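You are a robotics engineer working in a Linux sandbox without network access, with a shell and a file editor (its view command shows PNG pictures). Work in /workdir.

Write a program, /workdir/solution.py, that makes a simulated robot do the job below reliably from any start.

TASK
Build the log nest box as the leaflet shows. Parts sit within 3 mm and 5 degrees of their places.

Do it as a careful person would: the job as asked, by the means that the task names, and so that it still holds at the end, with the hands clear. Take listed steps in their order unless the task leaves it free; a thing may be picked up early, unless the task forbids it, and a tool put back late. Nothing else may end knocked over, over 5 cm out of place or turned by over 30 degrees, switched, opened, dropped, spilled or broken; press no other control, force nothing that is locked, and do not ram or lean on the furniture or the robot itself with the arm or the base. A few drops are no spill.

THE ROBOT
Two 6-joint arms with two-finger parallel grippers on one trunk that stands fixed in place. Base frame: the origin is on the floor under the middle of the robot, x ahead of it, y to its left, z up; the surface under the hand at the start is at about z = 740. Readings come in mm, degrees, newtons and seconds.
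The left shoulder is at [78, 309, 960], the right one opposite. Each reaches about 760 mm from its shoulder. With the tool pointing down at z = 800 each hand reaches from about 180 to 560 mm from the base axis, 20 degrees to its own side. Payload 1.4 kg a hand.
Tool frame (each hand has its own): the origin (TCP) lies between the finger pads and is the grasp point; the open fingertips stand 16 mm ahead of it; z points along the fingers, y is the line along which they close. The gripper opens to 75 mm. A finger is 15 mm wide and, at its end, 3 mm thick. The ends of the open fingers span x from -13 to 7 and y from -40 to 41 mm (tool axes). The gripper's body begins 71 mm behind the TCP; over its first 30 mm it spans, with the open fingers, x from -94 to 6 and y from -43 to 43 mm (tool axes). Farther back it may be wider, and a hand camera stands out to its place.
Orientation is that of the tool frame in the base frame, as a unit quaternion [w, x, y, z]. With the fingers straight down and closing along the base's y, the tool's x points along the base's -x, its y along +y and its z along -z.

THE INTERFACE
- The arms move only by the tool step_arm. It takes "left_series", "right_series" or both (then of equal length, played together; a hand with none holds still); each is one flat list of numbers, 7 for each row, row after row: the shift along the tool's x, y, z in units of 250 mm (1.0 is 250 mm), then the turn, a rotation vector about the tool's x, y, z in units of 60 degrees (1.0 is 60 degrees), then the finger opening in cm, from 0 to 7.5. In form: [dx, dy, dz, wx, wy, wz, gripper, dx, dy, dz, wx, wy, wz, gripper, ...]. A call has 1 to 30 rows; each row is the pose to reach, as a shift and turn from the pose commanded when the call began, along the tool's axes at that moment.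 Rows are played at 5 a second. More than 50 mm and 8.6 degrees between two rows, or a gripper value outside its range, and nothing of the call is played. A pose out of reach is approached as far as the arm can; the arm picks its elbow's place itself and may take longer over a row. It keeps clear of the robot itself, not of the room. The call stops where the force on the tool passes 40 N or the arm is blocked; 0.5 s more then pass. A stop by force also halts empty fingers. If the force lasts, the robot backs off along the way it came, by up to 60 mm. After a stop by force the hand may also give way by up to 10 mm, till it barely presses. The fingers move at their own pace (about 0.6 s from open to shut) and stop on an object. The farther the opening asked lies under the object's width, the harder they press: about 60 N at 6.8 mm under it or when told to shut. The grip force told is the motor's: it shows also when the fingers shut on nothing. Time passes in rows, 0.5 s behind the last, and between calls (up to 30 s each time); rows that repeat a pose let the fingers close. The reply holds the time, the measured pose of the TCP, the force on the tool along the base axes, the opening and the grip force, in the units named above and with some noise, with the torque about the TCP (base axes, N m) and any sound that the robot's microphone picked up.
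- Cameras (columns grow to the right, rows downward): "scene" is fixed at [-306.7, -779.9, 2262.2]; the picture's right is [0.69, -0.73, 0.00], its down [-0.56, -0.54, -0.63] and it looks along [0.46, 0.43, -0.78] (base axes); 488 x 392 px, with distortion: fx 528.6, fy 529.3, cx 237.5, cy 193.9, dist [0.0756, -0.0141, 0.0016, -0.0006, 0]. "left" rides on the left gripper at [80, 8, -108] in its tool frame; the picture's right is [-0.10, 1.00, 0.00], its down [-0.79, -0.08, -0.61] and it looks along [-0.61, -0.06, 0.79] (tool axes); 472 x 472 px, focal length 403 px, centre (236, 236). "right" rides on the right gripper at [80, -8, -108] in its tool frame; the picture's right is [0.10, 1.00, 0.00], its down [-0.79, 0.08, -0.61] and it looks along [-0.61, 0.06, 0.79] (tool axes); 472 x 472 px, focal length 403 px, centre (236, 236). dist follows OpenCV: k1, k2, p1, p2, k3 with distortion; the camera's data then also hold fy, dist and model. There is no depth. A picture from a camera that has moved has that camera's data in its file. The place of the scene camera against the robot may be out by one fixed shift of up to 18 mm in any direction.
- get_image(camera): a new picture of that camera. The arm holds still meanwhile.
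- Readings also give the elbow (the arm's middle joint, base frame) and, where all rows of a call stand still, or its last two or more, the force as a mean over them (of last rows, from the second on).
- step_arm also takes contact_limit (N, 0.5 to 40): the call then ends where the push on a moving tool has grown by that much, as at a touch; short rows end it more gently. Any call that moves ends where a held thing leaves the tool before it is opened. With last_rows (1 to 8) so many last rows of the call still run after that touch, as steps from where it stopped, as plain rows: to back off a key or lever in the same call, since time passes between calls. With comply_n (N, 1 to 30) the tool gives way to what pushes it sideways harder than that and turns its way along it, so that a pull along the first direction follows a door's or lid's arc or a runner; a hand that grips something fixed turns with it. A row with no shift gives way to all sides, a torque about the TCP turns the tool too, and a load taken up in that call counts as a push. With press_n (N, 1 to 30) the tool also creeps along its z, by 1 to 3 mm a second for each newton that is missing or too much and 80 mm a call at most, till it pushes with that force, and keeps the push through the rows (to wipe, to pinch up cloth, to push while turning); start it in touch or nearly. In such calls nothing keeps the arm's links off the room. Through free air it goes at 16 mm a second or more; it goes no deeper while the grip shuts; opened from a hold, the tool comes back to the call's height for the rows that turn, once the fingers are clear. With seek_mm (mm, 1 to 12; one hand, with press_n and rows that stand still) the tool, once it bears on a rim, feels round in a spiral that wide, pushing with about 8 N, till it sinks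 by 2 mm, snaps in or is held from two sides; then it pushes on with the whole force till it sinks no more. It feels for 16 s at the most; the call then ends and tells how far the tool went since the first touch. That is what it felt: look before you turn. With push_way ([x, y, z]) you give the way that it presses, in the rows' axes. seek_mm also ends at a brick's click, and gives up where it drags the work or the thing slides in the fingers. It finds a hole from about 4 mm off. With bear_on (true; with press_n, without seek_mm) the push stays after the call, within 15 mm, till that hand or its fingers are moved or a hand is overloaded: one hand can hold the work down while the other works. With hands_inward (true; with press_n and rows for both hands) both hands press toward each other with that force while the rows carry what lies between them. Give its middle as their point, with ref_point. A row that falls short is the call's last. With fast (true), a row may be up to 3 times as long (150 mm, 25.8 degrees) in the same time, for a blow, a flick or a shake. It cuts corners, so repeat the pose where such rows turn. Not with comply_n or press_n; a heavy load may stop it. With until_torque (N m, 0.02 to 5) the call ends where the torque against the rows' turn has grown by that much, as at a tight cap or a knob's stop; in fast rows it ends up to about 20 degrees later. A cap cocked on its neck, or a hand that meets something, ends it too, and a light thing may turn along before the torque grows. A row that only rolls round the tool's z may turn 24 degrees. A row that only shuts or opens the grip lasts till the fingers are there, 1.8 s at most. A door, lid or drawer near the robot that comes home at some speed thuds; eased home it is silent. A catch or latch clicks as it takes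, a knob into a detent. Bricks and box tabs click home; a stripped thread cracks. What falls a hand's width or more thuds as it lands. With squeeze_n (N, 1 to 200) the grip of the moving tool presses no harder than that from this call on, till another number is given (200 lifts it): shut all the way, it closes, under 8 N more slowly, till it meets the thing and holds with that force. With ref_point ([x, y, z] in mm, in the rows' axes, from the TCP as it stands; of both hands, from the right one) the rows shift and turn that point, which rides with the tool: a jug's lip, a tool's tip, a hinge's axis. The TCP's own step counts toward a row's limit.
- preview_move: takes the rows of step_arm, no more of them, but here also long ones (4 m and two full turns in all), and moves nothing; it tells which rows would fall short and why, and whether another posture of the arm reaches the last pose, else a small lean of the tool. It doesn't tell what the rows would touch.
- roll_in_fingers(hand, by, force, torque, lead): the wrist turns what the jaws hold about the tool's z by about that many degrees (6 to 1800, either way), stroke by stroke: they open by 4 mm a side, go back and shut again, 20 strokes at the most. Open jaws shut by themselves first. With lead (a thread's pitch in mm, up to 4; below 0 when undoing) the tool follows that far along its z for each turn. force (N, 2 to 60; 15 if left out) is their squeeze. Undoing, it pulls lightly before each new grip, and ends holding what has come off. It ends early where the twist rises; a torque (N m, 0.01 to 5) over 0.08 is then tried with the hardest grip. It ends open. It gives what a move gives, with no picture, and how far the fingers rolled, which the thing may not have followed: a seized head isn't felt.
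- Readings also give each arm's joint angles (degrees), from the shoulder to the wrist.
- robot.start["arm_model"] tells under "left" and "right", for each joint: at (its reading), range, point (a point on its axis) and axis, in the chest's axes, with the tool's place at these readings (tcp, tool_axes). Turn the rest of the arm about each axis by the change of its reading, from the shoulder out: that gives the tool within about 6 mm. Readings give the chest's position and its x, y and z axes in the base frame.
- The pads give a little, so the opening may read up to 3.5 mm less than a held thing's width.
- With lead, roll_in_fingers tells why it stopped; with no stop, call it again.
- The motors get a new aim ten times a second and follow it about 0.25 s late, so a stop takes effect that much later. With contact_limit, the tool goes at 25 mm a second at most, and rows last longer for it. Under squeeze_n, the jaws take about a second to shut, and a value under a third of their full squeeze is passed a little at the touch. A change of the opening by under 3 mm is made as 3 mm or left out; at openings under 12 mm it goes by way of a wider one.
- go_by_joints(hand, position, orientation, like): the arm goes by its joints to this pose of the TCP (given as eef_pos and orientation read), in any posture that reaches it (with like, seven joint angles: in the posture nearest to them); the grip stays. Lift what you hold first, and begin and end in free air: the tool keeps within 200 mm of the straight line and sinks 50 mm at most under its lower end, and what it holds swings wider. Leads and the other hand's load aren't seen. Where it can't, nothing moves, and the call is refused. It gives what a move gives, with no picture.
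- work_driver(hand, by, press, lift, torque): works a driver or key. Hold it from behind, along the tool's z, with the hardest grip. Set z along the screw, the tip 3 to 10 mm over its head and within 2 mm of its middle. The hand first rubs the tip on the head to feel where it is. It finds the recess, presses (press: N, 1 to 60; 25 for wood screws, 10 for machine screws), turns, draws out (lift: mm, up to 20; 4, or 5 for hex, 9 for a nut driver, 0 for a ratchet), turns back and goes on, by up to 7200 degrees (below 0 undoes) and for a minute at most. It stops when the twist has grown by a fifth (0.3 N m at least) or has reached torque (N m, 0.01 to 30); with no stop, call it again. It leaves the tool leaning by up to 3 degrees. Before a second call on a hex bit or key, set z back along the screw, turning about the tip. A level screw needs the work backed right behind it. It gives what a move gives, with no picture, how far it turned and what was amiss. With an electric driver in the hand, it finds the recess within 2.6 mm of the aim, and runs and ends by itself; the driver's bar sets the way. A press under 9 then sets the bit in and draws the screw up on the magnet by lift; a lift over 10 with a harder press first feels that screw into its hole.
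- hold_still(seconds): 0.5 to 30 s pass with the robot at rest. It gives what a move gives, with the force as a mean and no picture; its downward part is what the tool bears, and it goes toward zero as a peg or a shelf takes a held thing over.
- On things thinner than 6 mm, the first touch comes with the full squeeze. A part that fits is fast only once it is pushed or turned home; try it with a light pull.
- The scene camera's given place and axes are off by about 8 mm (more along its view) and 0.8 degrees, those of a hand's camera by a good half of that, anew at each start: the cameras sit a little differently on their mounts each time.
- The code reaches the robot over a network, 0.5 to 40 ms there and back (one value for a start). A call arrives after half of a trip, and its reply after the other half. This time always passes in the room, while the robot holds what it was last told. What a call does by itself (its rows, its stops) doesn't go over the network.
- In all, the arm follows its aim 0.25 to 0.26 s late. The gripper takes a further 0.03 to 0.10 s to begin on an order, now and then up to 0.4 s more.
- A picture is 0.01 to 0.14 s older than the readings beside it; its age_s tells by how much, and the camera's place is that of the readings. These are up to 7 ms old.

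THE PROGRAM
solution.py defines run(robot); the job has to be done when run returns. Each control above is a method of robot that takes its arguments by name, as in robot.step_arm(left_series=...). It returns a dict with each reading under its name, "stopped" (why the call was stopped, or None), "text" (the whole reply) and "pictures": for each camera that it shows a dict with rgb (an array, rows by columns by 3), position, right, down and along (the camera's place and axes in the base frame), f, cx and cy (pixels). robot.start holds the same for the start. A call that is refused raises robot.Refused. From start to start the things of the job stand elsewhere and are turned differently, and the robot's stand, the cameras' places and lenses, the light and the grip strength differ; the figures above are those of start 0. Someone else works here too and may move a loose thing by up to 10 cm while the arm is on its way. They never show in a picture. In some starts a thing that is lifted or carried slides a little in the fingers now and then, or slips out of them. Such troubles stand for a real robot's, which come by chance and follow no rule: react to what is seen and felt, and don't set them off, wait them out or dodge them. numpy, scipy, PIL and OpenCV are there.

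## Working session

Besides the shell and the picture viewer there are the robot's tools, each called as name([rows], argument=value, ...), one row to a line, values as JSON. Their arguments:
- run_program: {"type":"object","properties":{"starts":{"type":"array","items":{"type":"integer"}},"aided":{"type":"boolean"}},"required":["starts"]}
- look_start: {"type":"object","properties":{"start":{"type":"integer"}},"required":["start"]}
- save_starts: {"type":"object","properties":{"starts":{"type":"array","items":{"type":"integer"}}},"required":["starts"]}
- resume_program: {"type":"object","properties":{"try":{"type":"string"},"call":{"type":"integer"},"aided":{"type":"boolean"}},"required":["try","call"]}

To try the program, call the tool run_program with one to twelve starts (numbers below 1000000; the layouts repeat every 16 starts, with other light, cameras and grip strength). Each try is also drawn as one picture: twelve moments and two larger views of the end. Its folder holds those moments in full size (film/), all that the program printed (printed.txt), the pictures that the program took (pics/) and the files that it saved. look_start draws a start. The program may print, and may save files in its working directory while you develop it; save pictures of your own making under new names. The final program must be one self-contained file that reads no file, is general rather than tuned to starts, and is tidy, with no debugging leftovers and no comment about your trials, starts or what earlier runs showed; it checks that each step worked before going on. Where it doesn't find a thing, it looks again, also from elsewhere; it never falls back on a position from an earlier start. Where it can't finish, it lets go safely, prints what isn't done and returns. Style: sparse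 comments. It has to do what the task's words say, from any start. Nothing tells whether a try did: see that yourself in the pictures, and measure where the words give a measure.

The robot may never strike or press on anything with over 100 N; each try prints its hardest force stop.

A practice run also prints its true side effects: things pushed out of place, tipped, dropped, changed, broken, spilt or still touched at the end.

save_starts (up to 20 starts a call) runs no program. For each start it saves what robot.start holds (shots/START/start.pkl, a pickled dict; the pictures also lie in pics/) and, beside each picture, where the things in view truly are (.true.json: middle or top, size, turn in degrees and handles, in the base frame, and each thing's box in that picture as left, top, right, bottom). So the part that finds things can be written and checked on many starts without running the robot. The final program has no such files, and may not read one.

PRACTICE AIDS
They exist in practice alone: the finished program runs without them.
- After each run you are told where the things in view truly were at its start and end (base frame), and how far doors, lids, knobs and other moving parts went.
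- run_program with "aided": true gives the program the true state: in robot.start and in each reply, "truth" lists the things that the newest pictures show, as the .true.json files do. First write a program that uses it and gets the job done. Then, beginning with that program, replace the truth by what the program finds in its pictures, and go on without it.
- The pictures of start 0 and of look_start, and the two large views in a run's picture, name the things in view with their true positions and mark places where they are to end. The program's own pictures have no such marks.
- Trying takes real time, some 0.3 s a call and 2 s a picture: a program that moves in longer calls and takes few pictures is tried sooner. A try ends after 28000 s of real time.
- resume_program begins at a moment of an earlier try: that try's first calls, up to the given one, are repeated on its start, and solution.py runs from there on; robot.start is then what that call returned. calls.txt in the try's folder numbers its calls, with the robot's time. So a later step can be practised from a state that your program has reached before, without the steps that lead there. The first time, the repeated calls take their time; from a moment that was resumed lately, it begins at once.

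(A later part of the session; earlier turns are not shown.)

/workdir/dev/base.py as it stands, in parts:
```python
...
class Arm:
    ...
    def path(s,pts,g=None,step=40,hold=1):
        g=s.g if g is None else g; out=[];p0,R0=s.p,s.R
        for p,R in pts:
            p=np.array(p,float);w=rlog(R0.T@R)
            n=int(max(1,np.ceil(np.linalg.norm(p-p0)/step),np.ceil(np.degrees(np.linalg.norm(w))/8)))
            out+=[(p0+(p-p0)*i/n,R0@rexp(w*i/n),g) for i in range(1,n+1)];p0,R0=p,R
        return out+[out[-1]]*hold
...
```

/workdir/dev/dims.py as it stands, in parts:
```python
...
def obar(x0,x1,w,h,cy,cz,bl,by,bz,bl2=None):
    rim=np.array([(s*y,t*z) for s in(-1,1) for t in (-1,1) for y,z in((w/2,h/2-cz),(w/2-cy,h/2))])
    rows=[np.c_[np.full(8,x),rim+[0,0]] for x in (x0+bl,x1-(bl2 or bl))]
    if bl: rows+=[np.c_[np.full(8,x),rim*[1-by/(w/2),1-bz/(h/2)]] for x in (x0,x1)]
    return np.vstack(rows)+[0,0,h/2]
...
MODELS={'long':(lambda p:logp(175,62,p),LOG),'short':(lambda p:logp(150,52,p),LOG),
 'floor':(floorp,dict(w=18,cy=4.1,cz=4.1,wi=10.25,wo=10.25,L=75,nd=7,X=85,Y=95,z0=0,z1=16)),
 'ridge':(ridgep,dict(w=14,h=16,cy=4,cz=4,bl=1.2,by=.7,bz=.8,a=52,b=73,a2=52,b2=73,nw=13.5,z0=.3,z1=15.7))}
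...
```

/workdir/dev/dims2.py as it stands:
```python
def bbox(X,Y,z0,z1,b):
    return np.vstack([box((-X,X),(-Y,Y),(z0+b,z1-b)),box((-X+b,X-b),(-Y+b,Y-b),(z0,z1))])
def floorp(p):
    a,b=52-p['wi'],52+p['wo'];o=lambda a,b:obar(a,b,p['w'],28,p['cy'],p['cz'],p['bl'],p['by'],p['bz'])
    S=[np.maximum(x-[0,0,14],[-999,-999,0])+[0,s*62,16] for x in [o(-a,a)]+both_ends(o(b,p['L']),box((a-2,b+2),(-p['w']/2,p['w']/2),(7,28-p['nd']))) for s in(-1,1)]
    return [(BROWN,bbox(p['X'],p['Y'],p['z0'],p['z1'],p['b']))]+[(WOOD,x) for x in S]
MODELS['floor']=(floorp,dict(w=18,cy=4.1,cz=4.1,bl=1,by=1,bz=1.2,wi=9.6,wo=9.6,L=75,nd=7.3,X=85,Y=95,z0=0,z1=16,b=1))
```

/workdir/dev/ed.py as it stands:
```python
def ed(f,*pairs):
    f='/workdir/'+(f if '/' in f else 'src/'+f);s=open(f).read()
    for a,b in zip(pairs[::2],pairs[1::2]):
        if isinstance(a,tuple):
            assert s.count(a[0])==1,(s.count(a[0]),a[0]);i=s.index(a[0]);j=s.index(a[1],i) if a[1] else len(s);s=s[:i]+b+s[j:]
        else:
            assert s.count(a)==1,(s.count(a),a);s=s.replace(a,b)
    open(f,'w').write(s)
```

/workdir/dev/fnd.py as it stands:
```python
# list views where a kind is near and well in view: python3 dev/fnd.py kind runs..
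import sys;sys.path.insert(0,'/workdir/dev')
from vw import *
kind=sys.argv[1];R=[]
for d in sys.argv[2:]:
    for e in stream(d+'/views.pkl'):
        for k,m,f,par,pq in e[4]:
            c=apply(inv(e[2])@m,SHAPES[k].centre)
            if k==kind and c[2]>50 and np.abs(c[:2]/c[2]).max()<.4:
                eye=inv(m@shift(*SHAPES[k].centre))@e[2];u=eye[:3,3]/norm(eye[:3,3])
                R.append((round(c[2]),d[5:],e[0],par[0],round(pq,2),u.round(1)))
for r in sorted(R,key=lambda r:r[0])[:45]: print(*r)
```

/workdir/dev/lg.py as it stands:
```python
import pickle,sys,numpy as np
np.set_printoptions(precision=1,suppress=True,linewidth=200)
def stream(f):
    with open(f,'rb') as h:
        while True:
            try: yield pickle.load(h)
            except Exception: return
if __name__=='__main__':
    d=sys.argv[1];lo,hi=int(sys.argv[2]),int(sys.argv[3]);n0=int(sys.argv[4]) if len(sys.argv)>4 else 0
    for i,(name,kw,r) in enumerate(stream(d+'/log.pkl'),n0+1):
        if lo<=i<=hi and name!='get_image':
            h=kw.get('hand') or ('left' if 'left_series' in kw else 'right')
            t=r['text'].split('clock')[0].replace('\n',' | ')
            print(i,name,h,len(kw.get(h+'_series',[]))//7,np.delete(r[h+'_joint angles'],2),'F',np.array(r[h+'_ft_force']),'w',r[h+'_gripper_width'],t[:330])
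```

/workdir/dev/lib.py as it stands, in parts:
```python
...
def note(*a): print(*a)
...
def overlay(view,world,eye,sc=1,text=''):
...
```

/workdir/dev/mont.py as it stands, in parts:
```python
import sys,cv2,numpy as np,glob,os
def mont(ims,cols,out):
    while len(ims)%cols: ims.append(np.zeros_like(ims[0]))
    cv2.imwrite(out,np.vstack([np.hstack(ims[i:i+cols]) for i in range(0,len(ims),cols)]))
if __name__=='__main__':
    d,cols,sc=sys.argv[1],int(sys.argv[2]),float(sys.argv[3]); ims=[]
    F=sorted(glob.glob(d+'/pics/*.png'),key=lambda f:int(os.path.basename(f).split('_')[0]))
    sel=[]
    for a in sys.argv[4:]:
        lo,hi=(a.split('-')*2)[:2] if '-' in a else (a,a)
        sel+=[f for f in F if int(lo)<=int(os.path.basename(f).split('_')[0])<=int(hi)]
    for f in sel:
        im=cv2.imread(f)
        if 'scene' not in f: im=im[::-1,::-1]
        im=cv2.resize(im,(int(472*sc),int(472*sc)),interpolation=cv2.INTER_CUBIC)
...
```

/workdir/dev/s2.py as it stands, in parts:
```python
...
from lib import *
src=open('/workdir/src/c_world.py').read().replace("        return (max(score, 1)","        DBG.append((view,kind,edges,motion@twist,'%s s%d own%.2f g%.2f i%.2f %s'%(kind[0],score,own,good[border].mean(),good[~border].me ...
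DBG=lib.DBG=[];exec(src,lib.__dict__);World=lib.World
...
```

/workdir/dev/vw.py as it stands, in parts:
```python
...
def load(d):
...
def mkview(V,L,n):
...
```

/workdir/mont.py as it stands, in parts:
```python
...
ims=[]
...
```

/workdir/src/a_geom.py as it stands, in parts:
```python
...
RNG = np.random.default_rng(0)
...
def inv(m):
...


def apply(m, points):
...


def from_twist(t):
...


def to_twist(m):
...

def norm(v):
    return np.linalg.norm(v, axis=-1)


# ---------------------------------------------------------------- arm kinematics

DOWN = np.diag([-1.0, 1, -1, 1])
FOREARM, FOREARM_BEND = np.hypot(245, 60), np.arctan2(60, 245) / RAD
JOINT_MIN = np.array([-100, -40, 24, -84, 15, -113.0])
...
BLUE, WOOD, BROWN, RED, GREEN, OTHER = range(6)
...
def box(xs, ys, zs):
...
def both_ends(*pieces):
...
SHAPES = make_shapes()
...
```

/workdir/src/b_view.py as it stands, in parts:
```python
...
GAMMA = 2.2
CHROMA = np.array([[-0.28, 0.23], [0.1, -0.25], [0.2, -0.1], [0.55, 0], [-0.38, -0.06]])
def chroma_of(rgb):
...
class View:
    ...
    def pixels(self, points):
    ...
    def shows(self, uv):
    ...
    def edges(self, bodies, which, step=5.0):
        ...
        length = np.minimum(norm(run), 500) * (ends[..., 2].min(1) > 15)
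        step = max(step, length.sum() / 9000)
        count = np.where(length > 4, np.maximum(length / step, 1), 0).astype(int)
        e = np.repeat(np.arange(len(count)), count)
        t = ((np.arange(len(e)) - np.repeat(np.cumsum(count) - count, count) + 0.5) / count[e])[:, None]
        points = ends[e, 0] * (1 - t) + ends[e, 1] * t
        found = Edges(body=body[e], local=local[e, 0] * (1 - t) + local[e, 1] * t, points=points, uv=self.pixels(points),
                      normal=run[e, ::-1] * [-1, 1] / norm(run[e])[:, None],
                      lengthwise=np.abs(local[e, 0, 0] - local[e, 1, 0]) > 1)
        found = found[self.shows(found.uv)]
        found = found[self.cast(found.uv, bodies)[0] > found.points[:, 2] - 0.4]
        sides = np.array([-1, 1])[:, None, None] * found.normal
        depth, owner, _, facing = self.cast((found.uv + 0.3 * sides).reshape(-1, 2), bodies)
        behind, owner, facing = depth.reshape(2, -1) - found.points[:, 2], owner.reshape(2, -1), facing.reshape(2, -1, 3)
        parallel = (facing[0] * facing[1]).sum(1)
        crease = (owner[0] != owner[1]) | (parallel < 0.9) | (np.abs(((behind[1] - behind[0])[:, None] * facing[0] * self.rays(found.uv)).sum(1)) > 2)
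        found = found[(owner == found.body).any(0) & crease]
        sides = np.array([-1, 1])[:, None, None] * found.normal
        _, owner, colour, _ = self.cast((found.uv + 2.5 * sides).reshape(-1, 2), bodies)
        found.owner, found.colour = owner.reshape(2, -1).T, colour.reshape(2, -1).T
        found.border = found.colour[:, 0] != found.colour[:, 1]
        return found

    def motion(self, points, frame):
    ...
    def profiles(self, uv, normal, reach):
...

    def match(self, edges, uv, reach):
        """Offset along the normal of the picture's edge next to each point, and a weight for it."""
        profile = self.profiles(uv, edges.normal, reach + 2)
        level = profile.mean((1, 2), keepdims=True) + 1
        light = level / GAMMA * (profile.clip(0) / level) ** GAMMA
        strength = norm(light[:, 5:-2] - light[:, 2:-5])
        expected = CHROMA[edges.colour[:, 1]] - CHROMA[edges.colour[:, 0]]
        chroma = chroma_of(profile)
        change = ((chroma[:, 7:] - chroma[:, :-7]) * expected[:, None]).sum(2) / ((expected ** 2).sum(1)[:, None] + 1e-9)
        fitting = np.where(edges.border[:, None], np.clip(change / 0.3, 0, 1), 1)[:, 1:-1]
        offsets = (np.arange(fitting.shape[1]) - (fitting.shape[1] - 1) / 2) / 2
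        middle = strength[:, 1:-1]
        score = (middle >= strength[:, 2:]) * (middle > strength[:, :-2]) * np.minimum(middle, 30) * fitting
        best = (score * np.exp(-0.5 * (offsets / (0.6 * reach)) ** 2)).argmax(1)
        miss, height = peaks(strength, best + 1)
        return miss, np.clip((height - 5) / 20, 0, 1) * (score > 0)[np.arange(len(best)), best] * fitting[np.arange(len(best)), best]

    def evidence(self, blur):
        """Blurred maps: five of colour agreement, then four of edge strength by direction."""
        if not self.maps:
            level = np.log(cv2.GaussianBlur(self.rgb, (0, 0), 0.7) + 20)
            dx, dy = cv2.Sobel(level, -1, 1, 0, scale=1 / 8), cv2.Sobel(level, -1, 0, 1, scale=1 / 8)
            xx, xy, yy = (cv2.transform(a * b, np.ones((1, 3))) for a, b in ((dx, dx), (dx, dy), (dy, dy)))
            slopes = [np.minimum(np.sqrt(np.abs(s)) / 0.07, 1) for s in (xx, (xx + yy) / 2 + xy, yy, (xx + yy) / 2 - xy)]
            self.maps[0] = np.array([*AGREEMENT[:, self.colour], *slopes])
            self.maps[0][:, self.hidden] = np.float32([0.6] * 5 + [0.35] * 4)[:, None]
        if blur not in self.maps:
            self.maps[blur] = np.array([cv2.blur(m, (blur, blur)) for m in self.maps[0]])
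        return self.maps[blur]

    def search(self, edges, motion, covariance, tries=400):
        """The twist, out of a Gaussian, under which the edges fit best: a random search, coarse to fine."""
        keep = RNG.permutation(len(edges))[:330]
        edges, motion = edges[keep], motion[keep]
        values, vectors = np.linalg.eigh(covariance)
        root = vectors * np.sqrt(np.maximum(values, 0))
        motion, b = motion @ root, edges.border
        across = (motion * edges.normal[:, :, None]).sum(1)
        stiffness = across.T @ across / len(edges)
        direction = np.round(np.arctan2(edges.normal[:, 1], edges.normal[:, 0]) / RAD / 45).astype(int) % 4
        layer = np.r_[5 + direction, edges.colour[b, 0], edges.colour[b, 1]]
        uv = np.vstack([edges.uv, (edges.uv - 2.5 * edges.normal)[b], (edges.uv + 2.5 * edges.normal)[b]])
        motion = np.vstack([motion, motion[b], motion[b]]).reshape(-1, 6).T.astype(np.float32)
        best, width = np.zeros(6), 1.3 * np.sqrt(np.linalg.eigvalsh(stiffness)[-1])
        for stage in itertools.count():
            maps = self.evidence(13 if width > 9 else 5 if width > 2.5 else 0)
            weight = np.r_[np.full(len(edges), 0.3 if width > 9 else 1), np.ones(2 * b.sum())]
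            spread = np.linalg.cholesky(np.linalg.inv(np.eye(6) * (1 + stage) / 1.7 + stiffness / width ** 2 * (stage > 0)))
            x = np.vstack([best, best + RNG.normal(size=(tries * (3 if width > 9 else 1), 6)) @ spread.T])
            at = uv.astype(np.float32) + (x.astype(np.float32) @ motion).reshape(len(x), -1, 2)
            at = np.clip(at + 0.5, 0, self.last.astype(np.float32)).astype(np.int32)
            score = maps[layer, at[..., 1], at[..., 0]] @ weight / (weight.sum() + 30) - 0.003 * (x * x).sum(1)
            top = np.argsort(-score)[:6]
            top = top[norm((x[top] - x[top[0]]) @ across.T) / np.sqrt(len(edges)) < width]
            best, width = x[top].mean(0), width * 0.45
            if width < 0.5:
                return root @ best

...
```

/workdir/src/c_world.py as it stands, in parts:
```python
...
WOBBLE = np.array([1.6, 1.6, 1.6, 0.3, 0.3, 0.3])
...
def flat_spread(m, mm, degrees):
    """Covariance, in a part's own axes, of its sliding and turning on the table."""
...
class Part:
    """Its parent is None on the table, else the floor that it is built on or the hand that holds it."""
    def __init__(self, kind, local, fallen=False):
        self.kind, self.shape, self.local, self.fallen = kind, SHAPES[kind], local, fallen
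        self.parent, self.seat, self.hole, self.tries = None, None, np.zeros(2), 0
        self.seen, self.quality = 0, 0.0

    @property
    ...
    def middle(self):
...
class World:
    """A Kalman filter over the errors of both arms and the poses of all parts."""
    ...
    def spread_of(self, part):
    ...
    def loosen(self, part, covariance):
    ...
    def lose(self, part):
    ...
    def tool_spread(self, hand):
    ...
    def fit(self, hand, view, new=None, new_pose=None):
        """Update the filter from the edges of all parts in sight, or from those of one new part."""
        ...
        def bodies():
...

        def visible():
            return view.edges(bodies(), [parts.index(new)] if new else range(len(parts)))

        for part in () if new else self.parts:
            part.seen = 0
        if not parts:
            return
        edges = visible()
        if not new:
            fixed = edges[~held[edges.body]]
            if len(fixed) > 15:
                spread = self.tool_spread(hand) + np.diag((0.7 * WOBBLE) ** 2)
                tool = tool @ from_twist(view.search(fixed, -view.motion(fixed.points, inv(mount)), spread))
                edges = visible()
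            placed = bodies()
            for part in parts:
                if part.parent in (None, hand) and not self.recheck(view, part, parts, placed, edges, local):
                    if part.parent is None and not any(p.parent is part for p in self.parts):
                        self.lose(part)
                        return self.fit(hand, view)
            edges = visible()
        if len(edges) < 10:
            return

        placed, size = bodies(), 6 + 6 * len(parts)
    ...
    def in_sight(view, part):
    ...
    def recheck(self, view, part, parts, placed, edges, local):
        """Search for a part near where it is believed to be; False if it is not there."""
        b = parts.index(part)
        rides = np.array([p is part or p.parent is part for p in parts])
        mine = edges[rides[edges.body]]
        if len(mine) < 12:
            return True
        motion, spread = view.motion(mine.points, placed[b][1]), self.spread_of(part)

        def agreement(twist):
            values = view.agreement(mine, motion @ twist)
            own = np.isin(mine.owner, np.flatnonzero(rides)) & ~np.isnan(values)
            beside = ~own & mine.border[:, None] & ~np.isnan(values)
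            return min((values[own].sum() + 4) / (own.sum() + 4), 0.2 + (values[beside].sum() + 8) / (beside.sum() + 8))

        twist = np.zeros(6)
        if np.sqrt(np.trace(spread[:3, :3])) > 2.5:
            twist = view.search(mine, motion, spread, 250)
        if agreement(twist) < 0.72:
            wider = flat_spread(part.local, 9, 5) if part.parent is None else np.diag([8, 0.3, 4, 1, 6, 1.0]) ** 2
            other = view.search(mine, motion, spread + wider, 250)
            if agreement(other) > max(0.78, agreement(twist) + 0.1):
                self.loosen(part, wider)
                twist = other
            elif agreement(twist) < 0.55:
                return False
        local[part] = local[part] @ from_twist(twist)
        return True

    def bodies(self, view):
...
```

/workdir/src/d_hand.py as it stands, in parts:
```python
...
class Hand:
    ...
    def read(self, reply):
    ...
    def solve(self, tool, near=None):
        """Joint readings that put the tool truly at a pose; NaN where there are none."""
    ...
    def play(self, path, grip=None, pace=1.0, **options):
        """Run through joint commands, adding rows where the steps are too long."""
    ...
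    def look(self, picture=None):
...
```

```bash
cd /workdir && python3 - <<'E'
import sys;sys.path.insert(0,'dev')
from ed import ed
ed('b_view.py',
"""                      lengthwise=np.abs(local[e, 0, 0] - local[e, 1, 0]) > 1)
""","""                      lengthwise=np.abs(local[e, 0, 0] - local[e, 1, 0]) > 1.5, line=e)
""",
"""        found.border = found.colour[:, 0] != found.colour[:, 1]
""","""        found.border = found.colour[:, 0] != found.colour[:, 1]
        found.share = np.bincount(found.line)[found.line] ** -0.5 * np.where(found.border, 1, 0.7)
""",
("    def match(self, edges, uv, reach):","    def evidence("),
'''    def crossings(self, edges, uv, reach):
        """Offsets along each point's normal, and weights that are above zero where an edge crosses there."""
        profile = self.profiles(uv, edges.normal, reach + 2)
        level = cv2.blur(profile.mean(2), (15, 1))[:, 3:-4, None].clip(0) + 1
        light = profile.clip(0) ** GAMMA
        strength = norm((light[:, 5:-2] - light[:, 2:-5]) / (GAMMA * level ** (GAMMA - 1)))
        expected = CHROMA[edges.colour[:, 1]] - CHROMA[edges.colour[:, 0]]
        chroma = chroma_of(profile)
        change = ((chroma[:, 7:] - chroma[:, :-7]) * expected[:, None]).sum(2) / ((expected ** 2).sum(1)[:, None] + 1e-9)
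        fitting = np.where(edges.border[:, None], np.clip(change / 0.3, 0, 1), 1)[:, 1:-1]
        a, b, c = strength[:, :-2], strength[:, 1:-1], strength[:, 2:]
        offsets = (np.arange(b.shape[1]) - (b.shape[1] - 1) / 2 + np.clip(0.5 * (a - c) / (a - 2 * b + c - 1e-9), -1, 1)) / 2
        return offsets, (b >= c) * (b > a) * np.clip((b - 4) / 20, 0, 1) * fitting

    def match(self, edges, uv, reach):
        """Offset along the normal of the picture's edge next to each point, and a weight for it."""
        offsets, weight = self.crossings(edges, uv, reach)
        best = np.arange(len(uv)), (weight * np.exp(-0.5 * (offsets / (0.6 * reach)) ** 2)).argmax(1)
        return offsets[best], weight[best]

    def lock(self, edges, motion, covariance, start=np.zeros(6), reach=24):
        """Edge matching from many starting points; gives the best twist and its score, with 1 for a perfect fit."""
        keep = np.argsort(-edges.share * RNG.uniform(0.2, 1, len(edges)))[:320]
        edges, motion, root = edges[keep], motion[keep], square_root(covariance)
        uv, across = edges.uv + motion @ start, (motion * edges.normal[:, :, None]).sum(1)
        offsets, weight = self.crossings(edges, uv, reach)
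        weight = weight * self.shows(uv[:, None] + offsets[..., None] * edges.normal[:, None]) * edges.share[:, None]
        top = np.arange(len(uv))[:, None], np.argsort(-weight * (1 - np.abs(offsets) / reach / 3))[:, :2 + reach // 3]
        offsets, weight = np.float32(offsets[top] + (across @ start)[:, None]).T[:, None], np.float32(weight[top]).T[:, None]
        rate = across @ root
        squares = (rate[:, :, None] * rate[:, None]).reshape(-1, 36)
        stiffness = (edges.share @ squares).reshape(6, 6) / edges.share.sum()
        best = np.array([np.linalg.lstsq(root, start, rcond=1e-4)[0]])
        for widths in ((reach / 12, reach / 5, reach / 2), (1.5, reach / 6)):
            spreads = [square_root(np.linalg.inv(np.eye(6) / 2 + stiffness / w ** 2)) for w in widths]
            x = np.vstack([best, *(best[0] + RNG.normal(size=(reach, 6)) @ s.T for s in spreads)])
            for blur in (2.0, 1.5, 1.2, 0.9, 0.9, 0.8):
                miss = offsets - np.float32(x @ rate.T)
                pulls = weight * np.exp(-0.5 * (miss / blur) ** 2)
                score, pulls = pulls.max(0).sum(1) - 0.5 * (x * x).sum(1), pulls / blur ** 2
                best = x[[score.argmax()]]
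                x = x + np.linalg.solve(np.eye(6) + (pulls.sum(0) @ squares).reshape(-1, 6, 6),
                                        ((pulls * miss).sum(0) @ rate - x)[..., None])[..., 0]
        return root @ best[0], score.max() / (edges.share.sum() + 5)

''',
"""        values, vectors = np.linalg.eigh(covariance)
        root = vectors * np.sqrt(np.maximum(values, 0))
        motion, b""","""        root = square_root(covariance)
        motion, b""")
ed('a_geom.py',"""def norm(v):
    return np.linalg.norm(v, axis=-1)
""","""def norm(v):
    return np.linalg.norm(v, axis=-1)


def square_root(covariance):
    values, vectors = np.linalg.eigh(covariance)
    return vectors * np.sqrt(np.maximum(values, 0))
""")
ed('c_world.py',
("            fixed = edges[~held[edges.body]]","            placed = bodies()\n            for part in parts:"),
"""            sure = ~held & [np.trace(self.spread_of(p)[:3, :3]) < 9 or p is floor for p in parts]
            fixed = edges[(sure if sure[edges.body].sum() > 60 else ~held)[edges.body]]
            if len(fixed) > 15:
                motion, spread = -view.motion(fixed.points, inv(mount)), self.tool_spread(hand) + np.diag((0.7 * WOBBLE) ** 2)
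                tool = tool @ from_twist(view.lock(fixed, motion, spread, view.search(fixed, motion, spread), 15)[0])
                edges = visible()
""",
("                if part.parent in (None, hand) and not","            edges = visible()\n        if len(edges) < 10"),
"""                if part.parent is None and not self.recheck(view, part, parts, placed, edges, local):
                    if not any(p.parent is part for p in self.parts):
                        self.lose(part)
                        return self.fit(hand, view)
                elif part.parent is not None and part.play is not None:
                    self.follow(view, part, edges[edges.body == parts.index(part)], placed[parts.index(part)][1], local)
""",
"""            wider = flat_spread(part.local, 9, 5) if part.parent is None else np.diag([8, 0.3, 4, 1, 6, 1.0]) ** 2
""","""            wider = flat_spread(part.local, 9, 5)
""",
"""        local[part] = local[part] @ from_twist(twist)
        return True
""",'''        if twist.any():
            twist = view.lock(mine, motion, self.spread_of(part), twist, 6)[0]
        local[part] = local[part] @ from_twist(twist)
        return True

    def follow(self, view, part, edges, at, local):
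        """Find out whether a held or newly built part has shifted within its play."""
        if len(edges) < 20:
            return
        motion, spread = view.motion(edges.points, at), self.spread_of(part)
        twist, stayed = view.lock(edges, motion, spread, reach=9)
        other, shifted = view.lock(edges, motion, spread + part.play, reach=30)
        note('follow', part.kind, '%.2f %.2f' % (stayed, shifted), twist, other) if shifted > stayed + 0.03 else 0  #D
        if shifted > stayed + 0.06:
            self.loosen(part, part.play / 4 + np.outer(other, other))
            twist = other
        local[part] = local[part] @ from_twist(twist)
''',
"        self.seen, self.quality = 0, 0.0\n","        self.seen, self.quality, self.play = 0, 0.0, None\n",
)
E
cat > dev/pre.py <<'E'
# re-run single looks: python3 dev/pre.py run calls.. [show] [cols=4] [sc=1]
import sys;sys.path.insert(0,'/workdir/dev')
from lib import *
import lib,zlib,io
class U(pickle.Unpickler):
    def persistent_load(s,i): return None if i=='robot' else SHAPES[i[6:]] if i.startswith('shape:') else getattr(lib,i[6:])
def pre(d,n):
    h,pic=U(io.BytesIO(zlib.decompress(open('%s/pre/%04d.z'%(d,n),'rb').read()))).load();pic['rgb']=cv2.imdecode(pic['rgb'],1)
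    w=h.world;w.__dict__={**World().__dict__,**w.__dict__}
    for p in w.parts+w.leads:
        old='play' not in p.__dict__;p.__dict__={**Part(p.kind,p.local).__dict__,**p.__dict__}
        if old and p.parent is h: p.play=np.diag([5,.3,4,1,5,.7])**2
        if old and isinstance(p.parent,Part) and p.seat is None: p.play=np.diag([4,4,6,6,3,2.])**2
    return h,pic
def calls(d,args):
    N=sorted(int(f[:4]) for f in os.listdir(d+'/pre'))
    for a in args:
        if a[0].isdigit():
            lo,hi=map(int,(a.split('-')*2)[:2] if '-' in a else (a,a));yield from (n for n in N if lo<=n<=hi)
if __name__=='__main__':
    d=sys.argv[1];ims=[];opt=dict(a.split('=') for a in sys.argv if '=' in a)
    for n in calls(d,sys.argv[2:]):
        h,pic=pre(d,n);w=h.world;lib.note=lambda *a:print('   ',*a);P={p:p.local for p in w.parts};t0=h.pose;t=time.time()
        h.look(pic);v=h.view
        print(n,'t %.1f q %.2f'%(time.time()-t,v.quality),'tool',to_twist(inv(t0)@h.pose).round(1),*['%s %s q%.2f'%(p.kind,to_twist(inv(P[p])@p.local).round(1),p.quality) for p in w.parts if p in P and p.play is not None],
              *['+%s%s'%(p.kind,p.middle[:2].round()) for p in w.parts if p not in P],*['-%s%s'%(p.kind,p.middle[:2].round()) for p in P if p not in w.parts])
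        ims.append(overlay(v,w,v.eye,float(opt.get('sc',1)),'%d q%.2f'%(n,v.quality)))
    mont(ims,int(opt.get('cols',4)),'/workdir/v/a.png')
E
python3 dev/pre.py runs/010_start3 320-333 359; python3 dev/pre.py runs/010_start4 188-200
```

```text
    follow gable 0.69 0.73 [ 1.13  0.26 -1.55  0.1   0.34 -0.06] [ 1.47  0.33 -1.74  0.14  0.54  0.  ]
323 t 0.1 q 0.98 tool [0. 0. 0. 0. 0. 0.] gable [ 0.7  0.5 -1.6  0.1  1.   0.1] q0.94
    follow gable 0.39 0.44 [ 0.22 -0.01  0.2  -0.07  0.3   0.11] [-2.73  0.06 -3.92 -0.13  2.42  0.27]
326 t 0.3 q 0.72 tool [-0.1 -0.8 -0.1 -0.1  0.3 -0.2] gable [ 0.3 -0.   0.2 -0.1  0.3  0.1] q0.68
    follow gable 0.41 0.46 [ 0.1  -0.01  0.07 -0.03 -0.12  0.02] [-0.93  0.04 -4.59  0.27  1.73  0.05]
328 t 0.2 q 0.77 tool [-1.2  0.2 -0.3  0.2  0.1  0.1] gable [ 0.1 -0.   0.1 -0.  -0.1  0. ] q0.68
    follow gable 0.48 0.51 [ 0.05 -0.01  0.05 -0.03 -0.11  0.01] [-2.85  0.04 -3.64 -0.02  1.16  0.09]
330 t 0.2 q 0.89 tool [ 0.4  1.2  0.1  0.  -0.1 -0. ] gable [ 0.1 -0.   0.  -0.  -0.1  0. ] q0.80
    follow gable 0.38 0.45 [ 0.01  0.02  0.06 -0.02 -0.03  0.03] [ 1.29  0.   -5.45  0.32  1.4   0.44]
333 t 0.2 q 0.79 tool [-0.   0.3 -0.2  0.1  0.2 -0. ] gable [ 1.7 -0.1 -5.9  0.3  1.5  0.4] q0.85
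359 t 0.3 q 0.76 tool [ 2.6 -2.8  3.3  0.6  0.1 -0.3] gable [ 0.3  0.7 -3.9 -0.6 -0.1  0.1] q0.44
191 t 0.2 q 0.95 tool [-0.3 -0.3 -0.3  0.  -0.1  0.1] long [-0.6  0.1  0.1  0.4 -0.2 -0.6] q0.87
    follow long 0.30 0.53 [-0.29  0.01 -0.15 -0.06 -0.16  0.38] [ 0.75 -0.05 -2.95 -0.05 -2.2   0.54]
195 t 0.2 q 0.86 tool [-0.1  0.9 -0.3  0.  -0.2  0. ] long [ 0.8 -0.1 -2.9 -0.2 -2.2  0.5] q0.78
    follow long 0.38 0.56 [-0.19 -0.1  -0.14 -0.15 -0.03  0.08] [ 0.84 -0.09 -2.64 -0.08 -2.07  0.15]
197 t 0.2 q 0.86 tool [ 0.  -0.4 -0.4  0.  -0.  -0. ] long [ 1.  -0.1 -2.5 -0.1 -2.1  0.1] q0.82
    follow long 0.45 0.57 [-0.1  -0.1   0.04 -0.09 -0.09  0.08] [ 1.01 -0.07 -2.4  -0.04 -2.01  0.09]
199 t 0.2 q 0.88 tool [-0.5  0.1 -0.  -0.1 -0.  -0. ] long [ 1.1 -0.1 -2.3 -0.1 -2.   0.1] q0.83
```

```bash
cd /workdir && python3 - <<'E'
import sys;sys.path.insert(0,'dev')
from ed import ed
ed('b_view.py',("        change = ((chroma[:, 7:]","        a, b, c = strength[:, :-2]"),
"""        change = (chroma[:, 7:] - chroma[:, :-7])[:, 1:-1]
        along = (change * expected[:, None]).sum(2) / ((expected ** 2).sum(1)[:, None] + 1e-9)
        fitting = np.clip(np.where(edges.border[:, None], along / 0.3, 2.2 - norm(change) / 0.22), 0, 1)
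""")
E
cat >> dev/dims2.py <<'E'
def gablep(p):
    W=p['w']/2;a,b=52-p['wi'],52+p['wo'];L=p['L']
    sh=np.array([(x,y,z) for x,z in((p['s'],p['nd']),(L,p['nd']),(L,p['ze']),(p['s'],p['zp'])) for y in(-W,W)],float)
    g=[box((-a,a),(-W,W),(0,p['nd'])),box((-p['s'],p['s']),(-W,W),(p['nd'],p['zs']))]+both_ends(sh,box((b,L),(-W,W),(0,p['nd'])))
    return [(WOOD,x) for x in g]
MODELS['gable']=(gablep,dict(w=18,wi=9.6,wo=9.6,L=75,s=8.4,nd=7,ze=17.5,zp=64.1,zs=51.4))
def roofp(p):
    sl=np.array([(x,y,z) for y,z in((0,p['za']),(p['Y'],0),(p['Y2'],p['t']),(0,p['zb'])) for x in(-p['L'],p['L'])],float)
    return [(RED,box((-p['L2'],p['L2']),(-p['w']/2,p['w']/2),(p['z0'],p['z1']))),(GREEN,sl),(GREEN,sl*[1,-1,1])]
MODELS['roof']=(roofp,dict(za=57.4,Y=82,Y2=82,t=8.5,zb=65.9,L=100,L2=100,w=14,z0=59.4,z1=85))
def ridgep(p):
    o=lambda a,b:obar(a,b,p['w'],p['h'],p['cy'],p['cz'],p['bl'],p['by'],p['bz'])
    return [(RED,x) for x in [o(-p['a'],p['a'])]+both_ends(o(p['b'],p['L']),box((p['a2'],p['b2']),(-p['nw']/2,p['nw']/2),(p['z0'],p['z1'])))]
MODELS['ridge']=(ridgep,dict(w=14,h=16,cy=4,cz=4,bl=1,by=1,bz=1,a=52.4,b=71.6,L=87.5,a2=52,b2=72,nw=14,z0=2.5,z1=15.8))
E
python3 dev/dims.py gable runs/010* runs/009* | tail -2 & python3 dev/dims.py roof runs/010* runs/009*| tail -2; wait;  python3 dev/dims.py ridge runs/010* runs/009*| tail -2; python3 dev/fnd.py ridge runs/010* runs/009* | awk '$4=="N"' | head -30 | cut -c1-60 | paste - -
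```

```text
q 0.926 rms 0.263 za=57.66 Y=82.12 Y2=81.99 t=8.74 zb=65.80 L=100.01 L2=100.02 w=13.67 z0=59.40 z1=84.78
q 0.925 rms 0.264 za=57.64 Y=82.10 Y2=81.98 t=8.73 zb=65.76 L=100.01 L2=100.00 w=13.67 z0=59.40 z1=84.79
q 0.913 rms 0.303 w=17.95 wi=9.52 wo=10.51 L=75.49 s=8.83 nd=6.61 ze=17.35 zp=64.39 zs=51.16
q 0.913 rms 0.301 w=17.95 wi=9.49 wo=10.54 L=75.52 s=8.84 nd=6.62 ze=17.36 zp=64.42 zs=51.18
q 0.901 rms 0.314 w=13.99 h=17.15 cy=3.97 cz=3.90 bl=1.04 by=0.97 bz=1.28 a=52.18 b=71.02 L=87.14 a2=52.26 b2=71.29 nw=13.96 z0=6.07 z1=17.10
q 0.900 rms 0.308 w=13.99 h=17.15 cy=3.97 cz=3.91 bl=1.06 by=0.98 bz=1.18 a=52.23 b=71.00 L=87.25 a2=52.30 b2=71.33 nw=13.94 z0=6.69 z1=17.14
176 009_start1 26 N 0.66 [ 0.7 -0.   0.7]	177 009_start1 28 N 0.61 [0.7 0.  0.7]
178 009_start1 30 N 0.62 [ 0.7 -0.   0.7]	182 010_start7 107 N 0.94 [-0.7 -0.   0.7]
183 010_start4 66 N 0.79 [-0.7 -0.   0.7]	183 010_start7 97 N 0.95 [-0.7 -0.1  0.7]
184 010_start0 50 N 0.72 [0.4 0.6 0.7]	184 010_start1 67 N 0.97 [ 0.7 -0.   0.7]
185 009_start1 42 N 0.9 [ 0.7 -0.   0.7]	186 010_start1 56 N 0.91 [ 0.7 -0.   0.7]
186 009_start0 63 N 0.85 [-0.7  0.   0.7]	186 009_start0 65 N 0.89 [-0.7  0.   0.7]
187 010_start4 56 N 0.83 [-0.7 -0.   0.7]	187 009_start0 59 N 0.93 [0.4 0.5 0.7]
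187 009_start0 61 N 0.84 [-0.7  0.   0.7]	189 010_start0 74 N 0.93 [-0.7 -0.   0.7]
190 010_start6 62 N 0.87 [ 0.7 -0.   0.7]	190 009_start0 76 N 0.78 [-0.6  0.1  0.8]
190 009_start4 32 N 0.86 [ 0.7 -0.   0.7]	191 010_start6 73 N 0.88 [ 0.7 -0.   0.7]
192 010_start0 63 N 0.89 [-0.7 -0.   0.7]	193 009_start4 42 N 0.87 [ 0.6 -0.   0.8]
194 010_start6 108 N 0.78 [ 0.7 -0.3  0.6]	218 010_start6 112 N 0.76 [ 0.7 -0.3  0.7]
218 009_start0 54 N 0.8 [-0.8  0.2  0.6]	219 009_start0 52 N 0.78 [-0.8  0.2  0.6]
221 009_start0 50 N 0.75 [-0.8  0.2  0.6]	276 010_start7 247 N 0.77 [-0.8 -0.2  0.5]
283 010_start7 243 N 0.82 [-0.8 -0.2  0.5]	
```

```bash
cd /workdir && cat > dev/crop.py <<'E'
# zoomed crops round a point of a part: python3 dev/crop.py kind x,y,z radius_mm run:call ...
import sys;sys.path.insert(0,'/workdir/dev')
from vw import *
kind=sys.argv[1];pt=np.array(sys.argv[2].split(','),float);R=float(sys.argv[3]);ims=[];C={}
for a in sys.argv[4:]:
    d,n=a.split(':');d='runs/'+d
    if d not in C: C[d]=load(d)
    v,w,q,h=mkview(*C[d],int(n));best=None
    for p in w.parts:
        for s in (1,-1):
            c=apply(inv(v.eye)@p.pose,pt*[s,1,1])
            if p.kind==kind and c[2]>0 and v.shows(v.pixels(c)) and (best is None or c[2]<best[2]): best=c
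    if best is None: continue
    u=v.pixels(best);r=R*v.focal/best[2];k=230/r;M=np.array([[-k,0,230+k*u[0]],[0,-k,230+k*u[1]]])
    im=cv2.warpAffine(np.uint8(np.clip((v.rgb[...,::-1]/255)**.75*290,0,255)),M,(460,460),flags=cv2.INTER_CUBIC);im2=im.copy()
    P=[p for p in w.parts if World.in_sight(v,p)];e=v.edges([(p.shape,inv(v.eye)@p.pose) for p in P],range(len(P)),1.5)
    for x in e.uv@M[:,:2].T+M[:,2]: cv2.circle(im2,tuple(x.round().astype(int)),1,(0,255,255),-1)
    cv2.putText(im,a,(5,18),0,.55,(0,255,255),2);ims+=[im,im2]
mont(ims,4,'/workdir/v/a.png')
E
python3 dev/crop.py ridge 62,0,8 36 010_start0:50 009_start0:59 010_start3:359 010_start3:326 010_start6:108 010_start7:97
```

```text
(no output)
```

View /workdir/v/a.png

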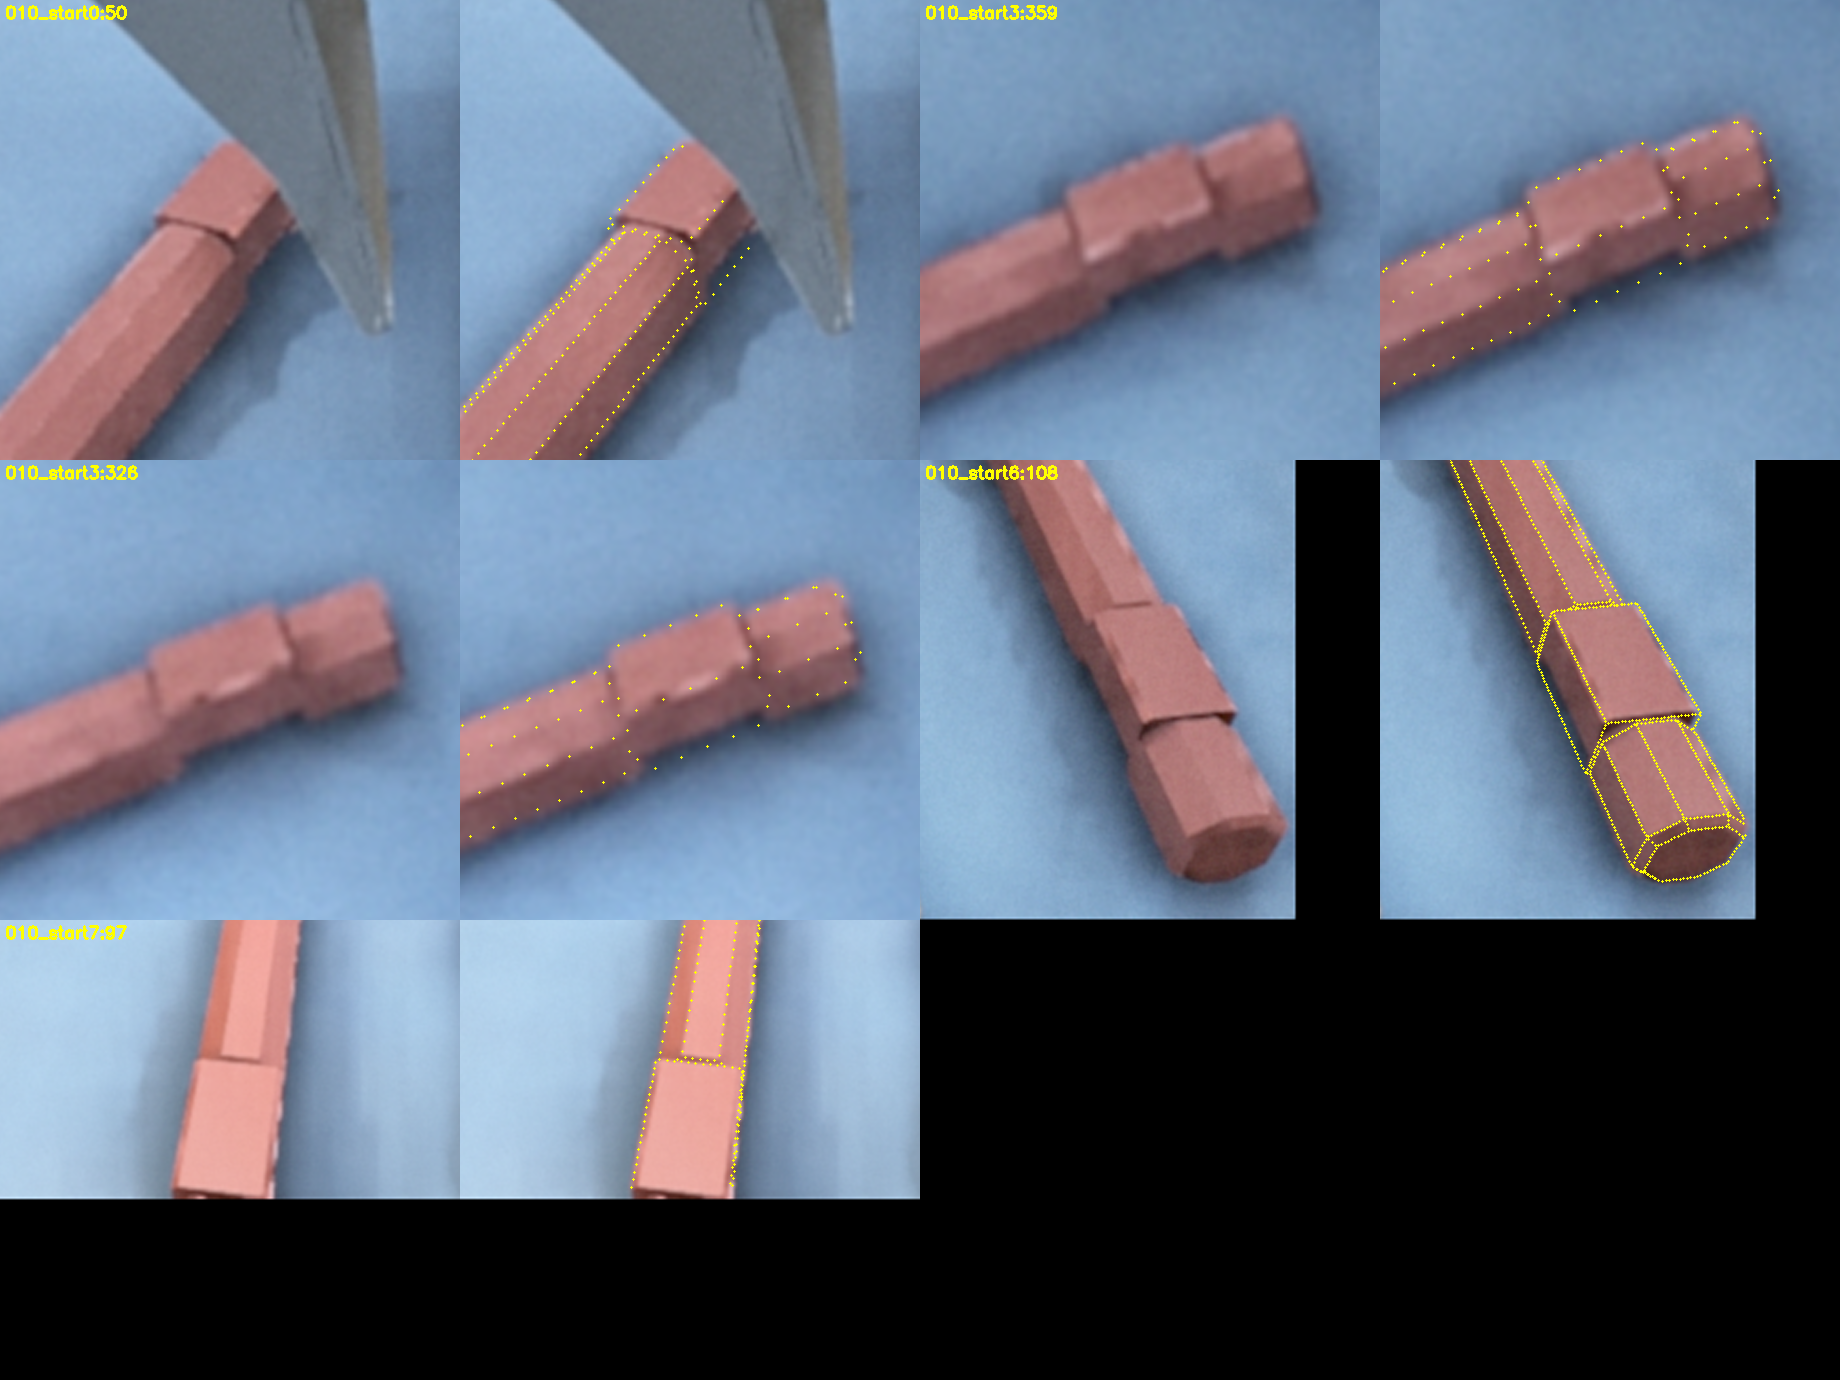

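```bash
cd /workdir && sed -i "s/dict(w=14,h=16,cy=4,cz=4,bl=1,by=1,bz=1,a=52.4,b=71.6,L=87.5,a2=52,b2=72,nw=14,z0=2.5,z1=15.8)/dict(w=14,h=18,cy=4,cz=4,bl=1,by=1,bz=1,a=52.3,b=71.5,L=87.5,a2=52,b2=72,nw=14,z0=7.3,z1=17.9)/" dev/dims2.py; python3 dev/dims.py ridge runs/010* runs/009*| tail -2 & python3 dev/crop.py gable 45,0,30 55 010_start0:243 010_start0:60 010_start7:372 010_start3:376; wait
```

```text
q 0.889 rms 0.303 w=14.07 h=17.62 cy=4.01 cz=4.00 bl=1.01 by=1.02 bz=1.22 a=52.84 b=71.76 L=88.32 a2=52.10 b2=72.18 nw=13.98 z0=7.65 z1=17.66
q 0.892 rms 0.315 w=14.09 h=17.55 cy=4.01 cz=4.00 bl=0.99 by=1.05 bz=1.20 a=52.82 b=71.73 L=88.32 a2=51.92 b2=72.17 nw=14.00 z0=7.63 z1=17.61
```

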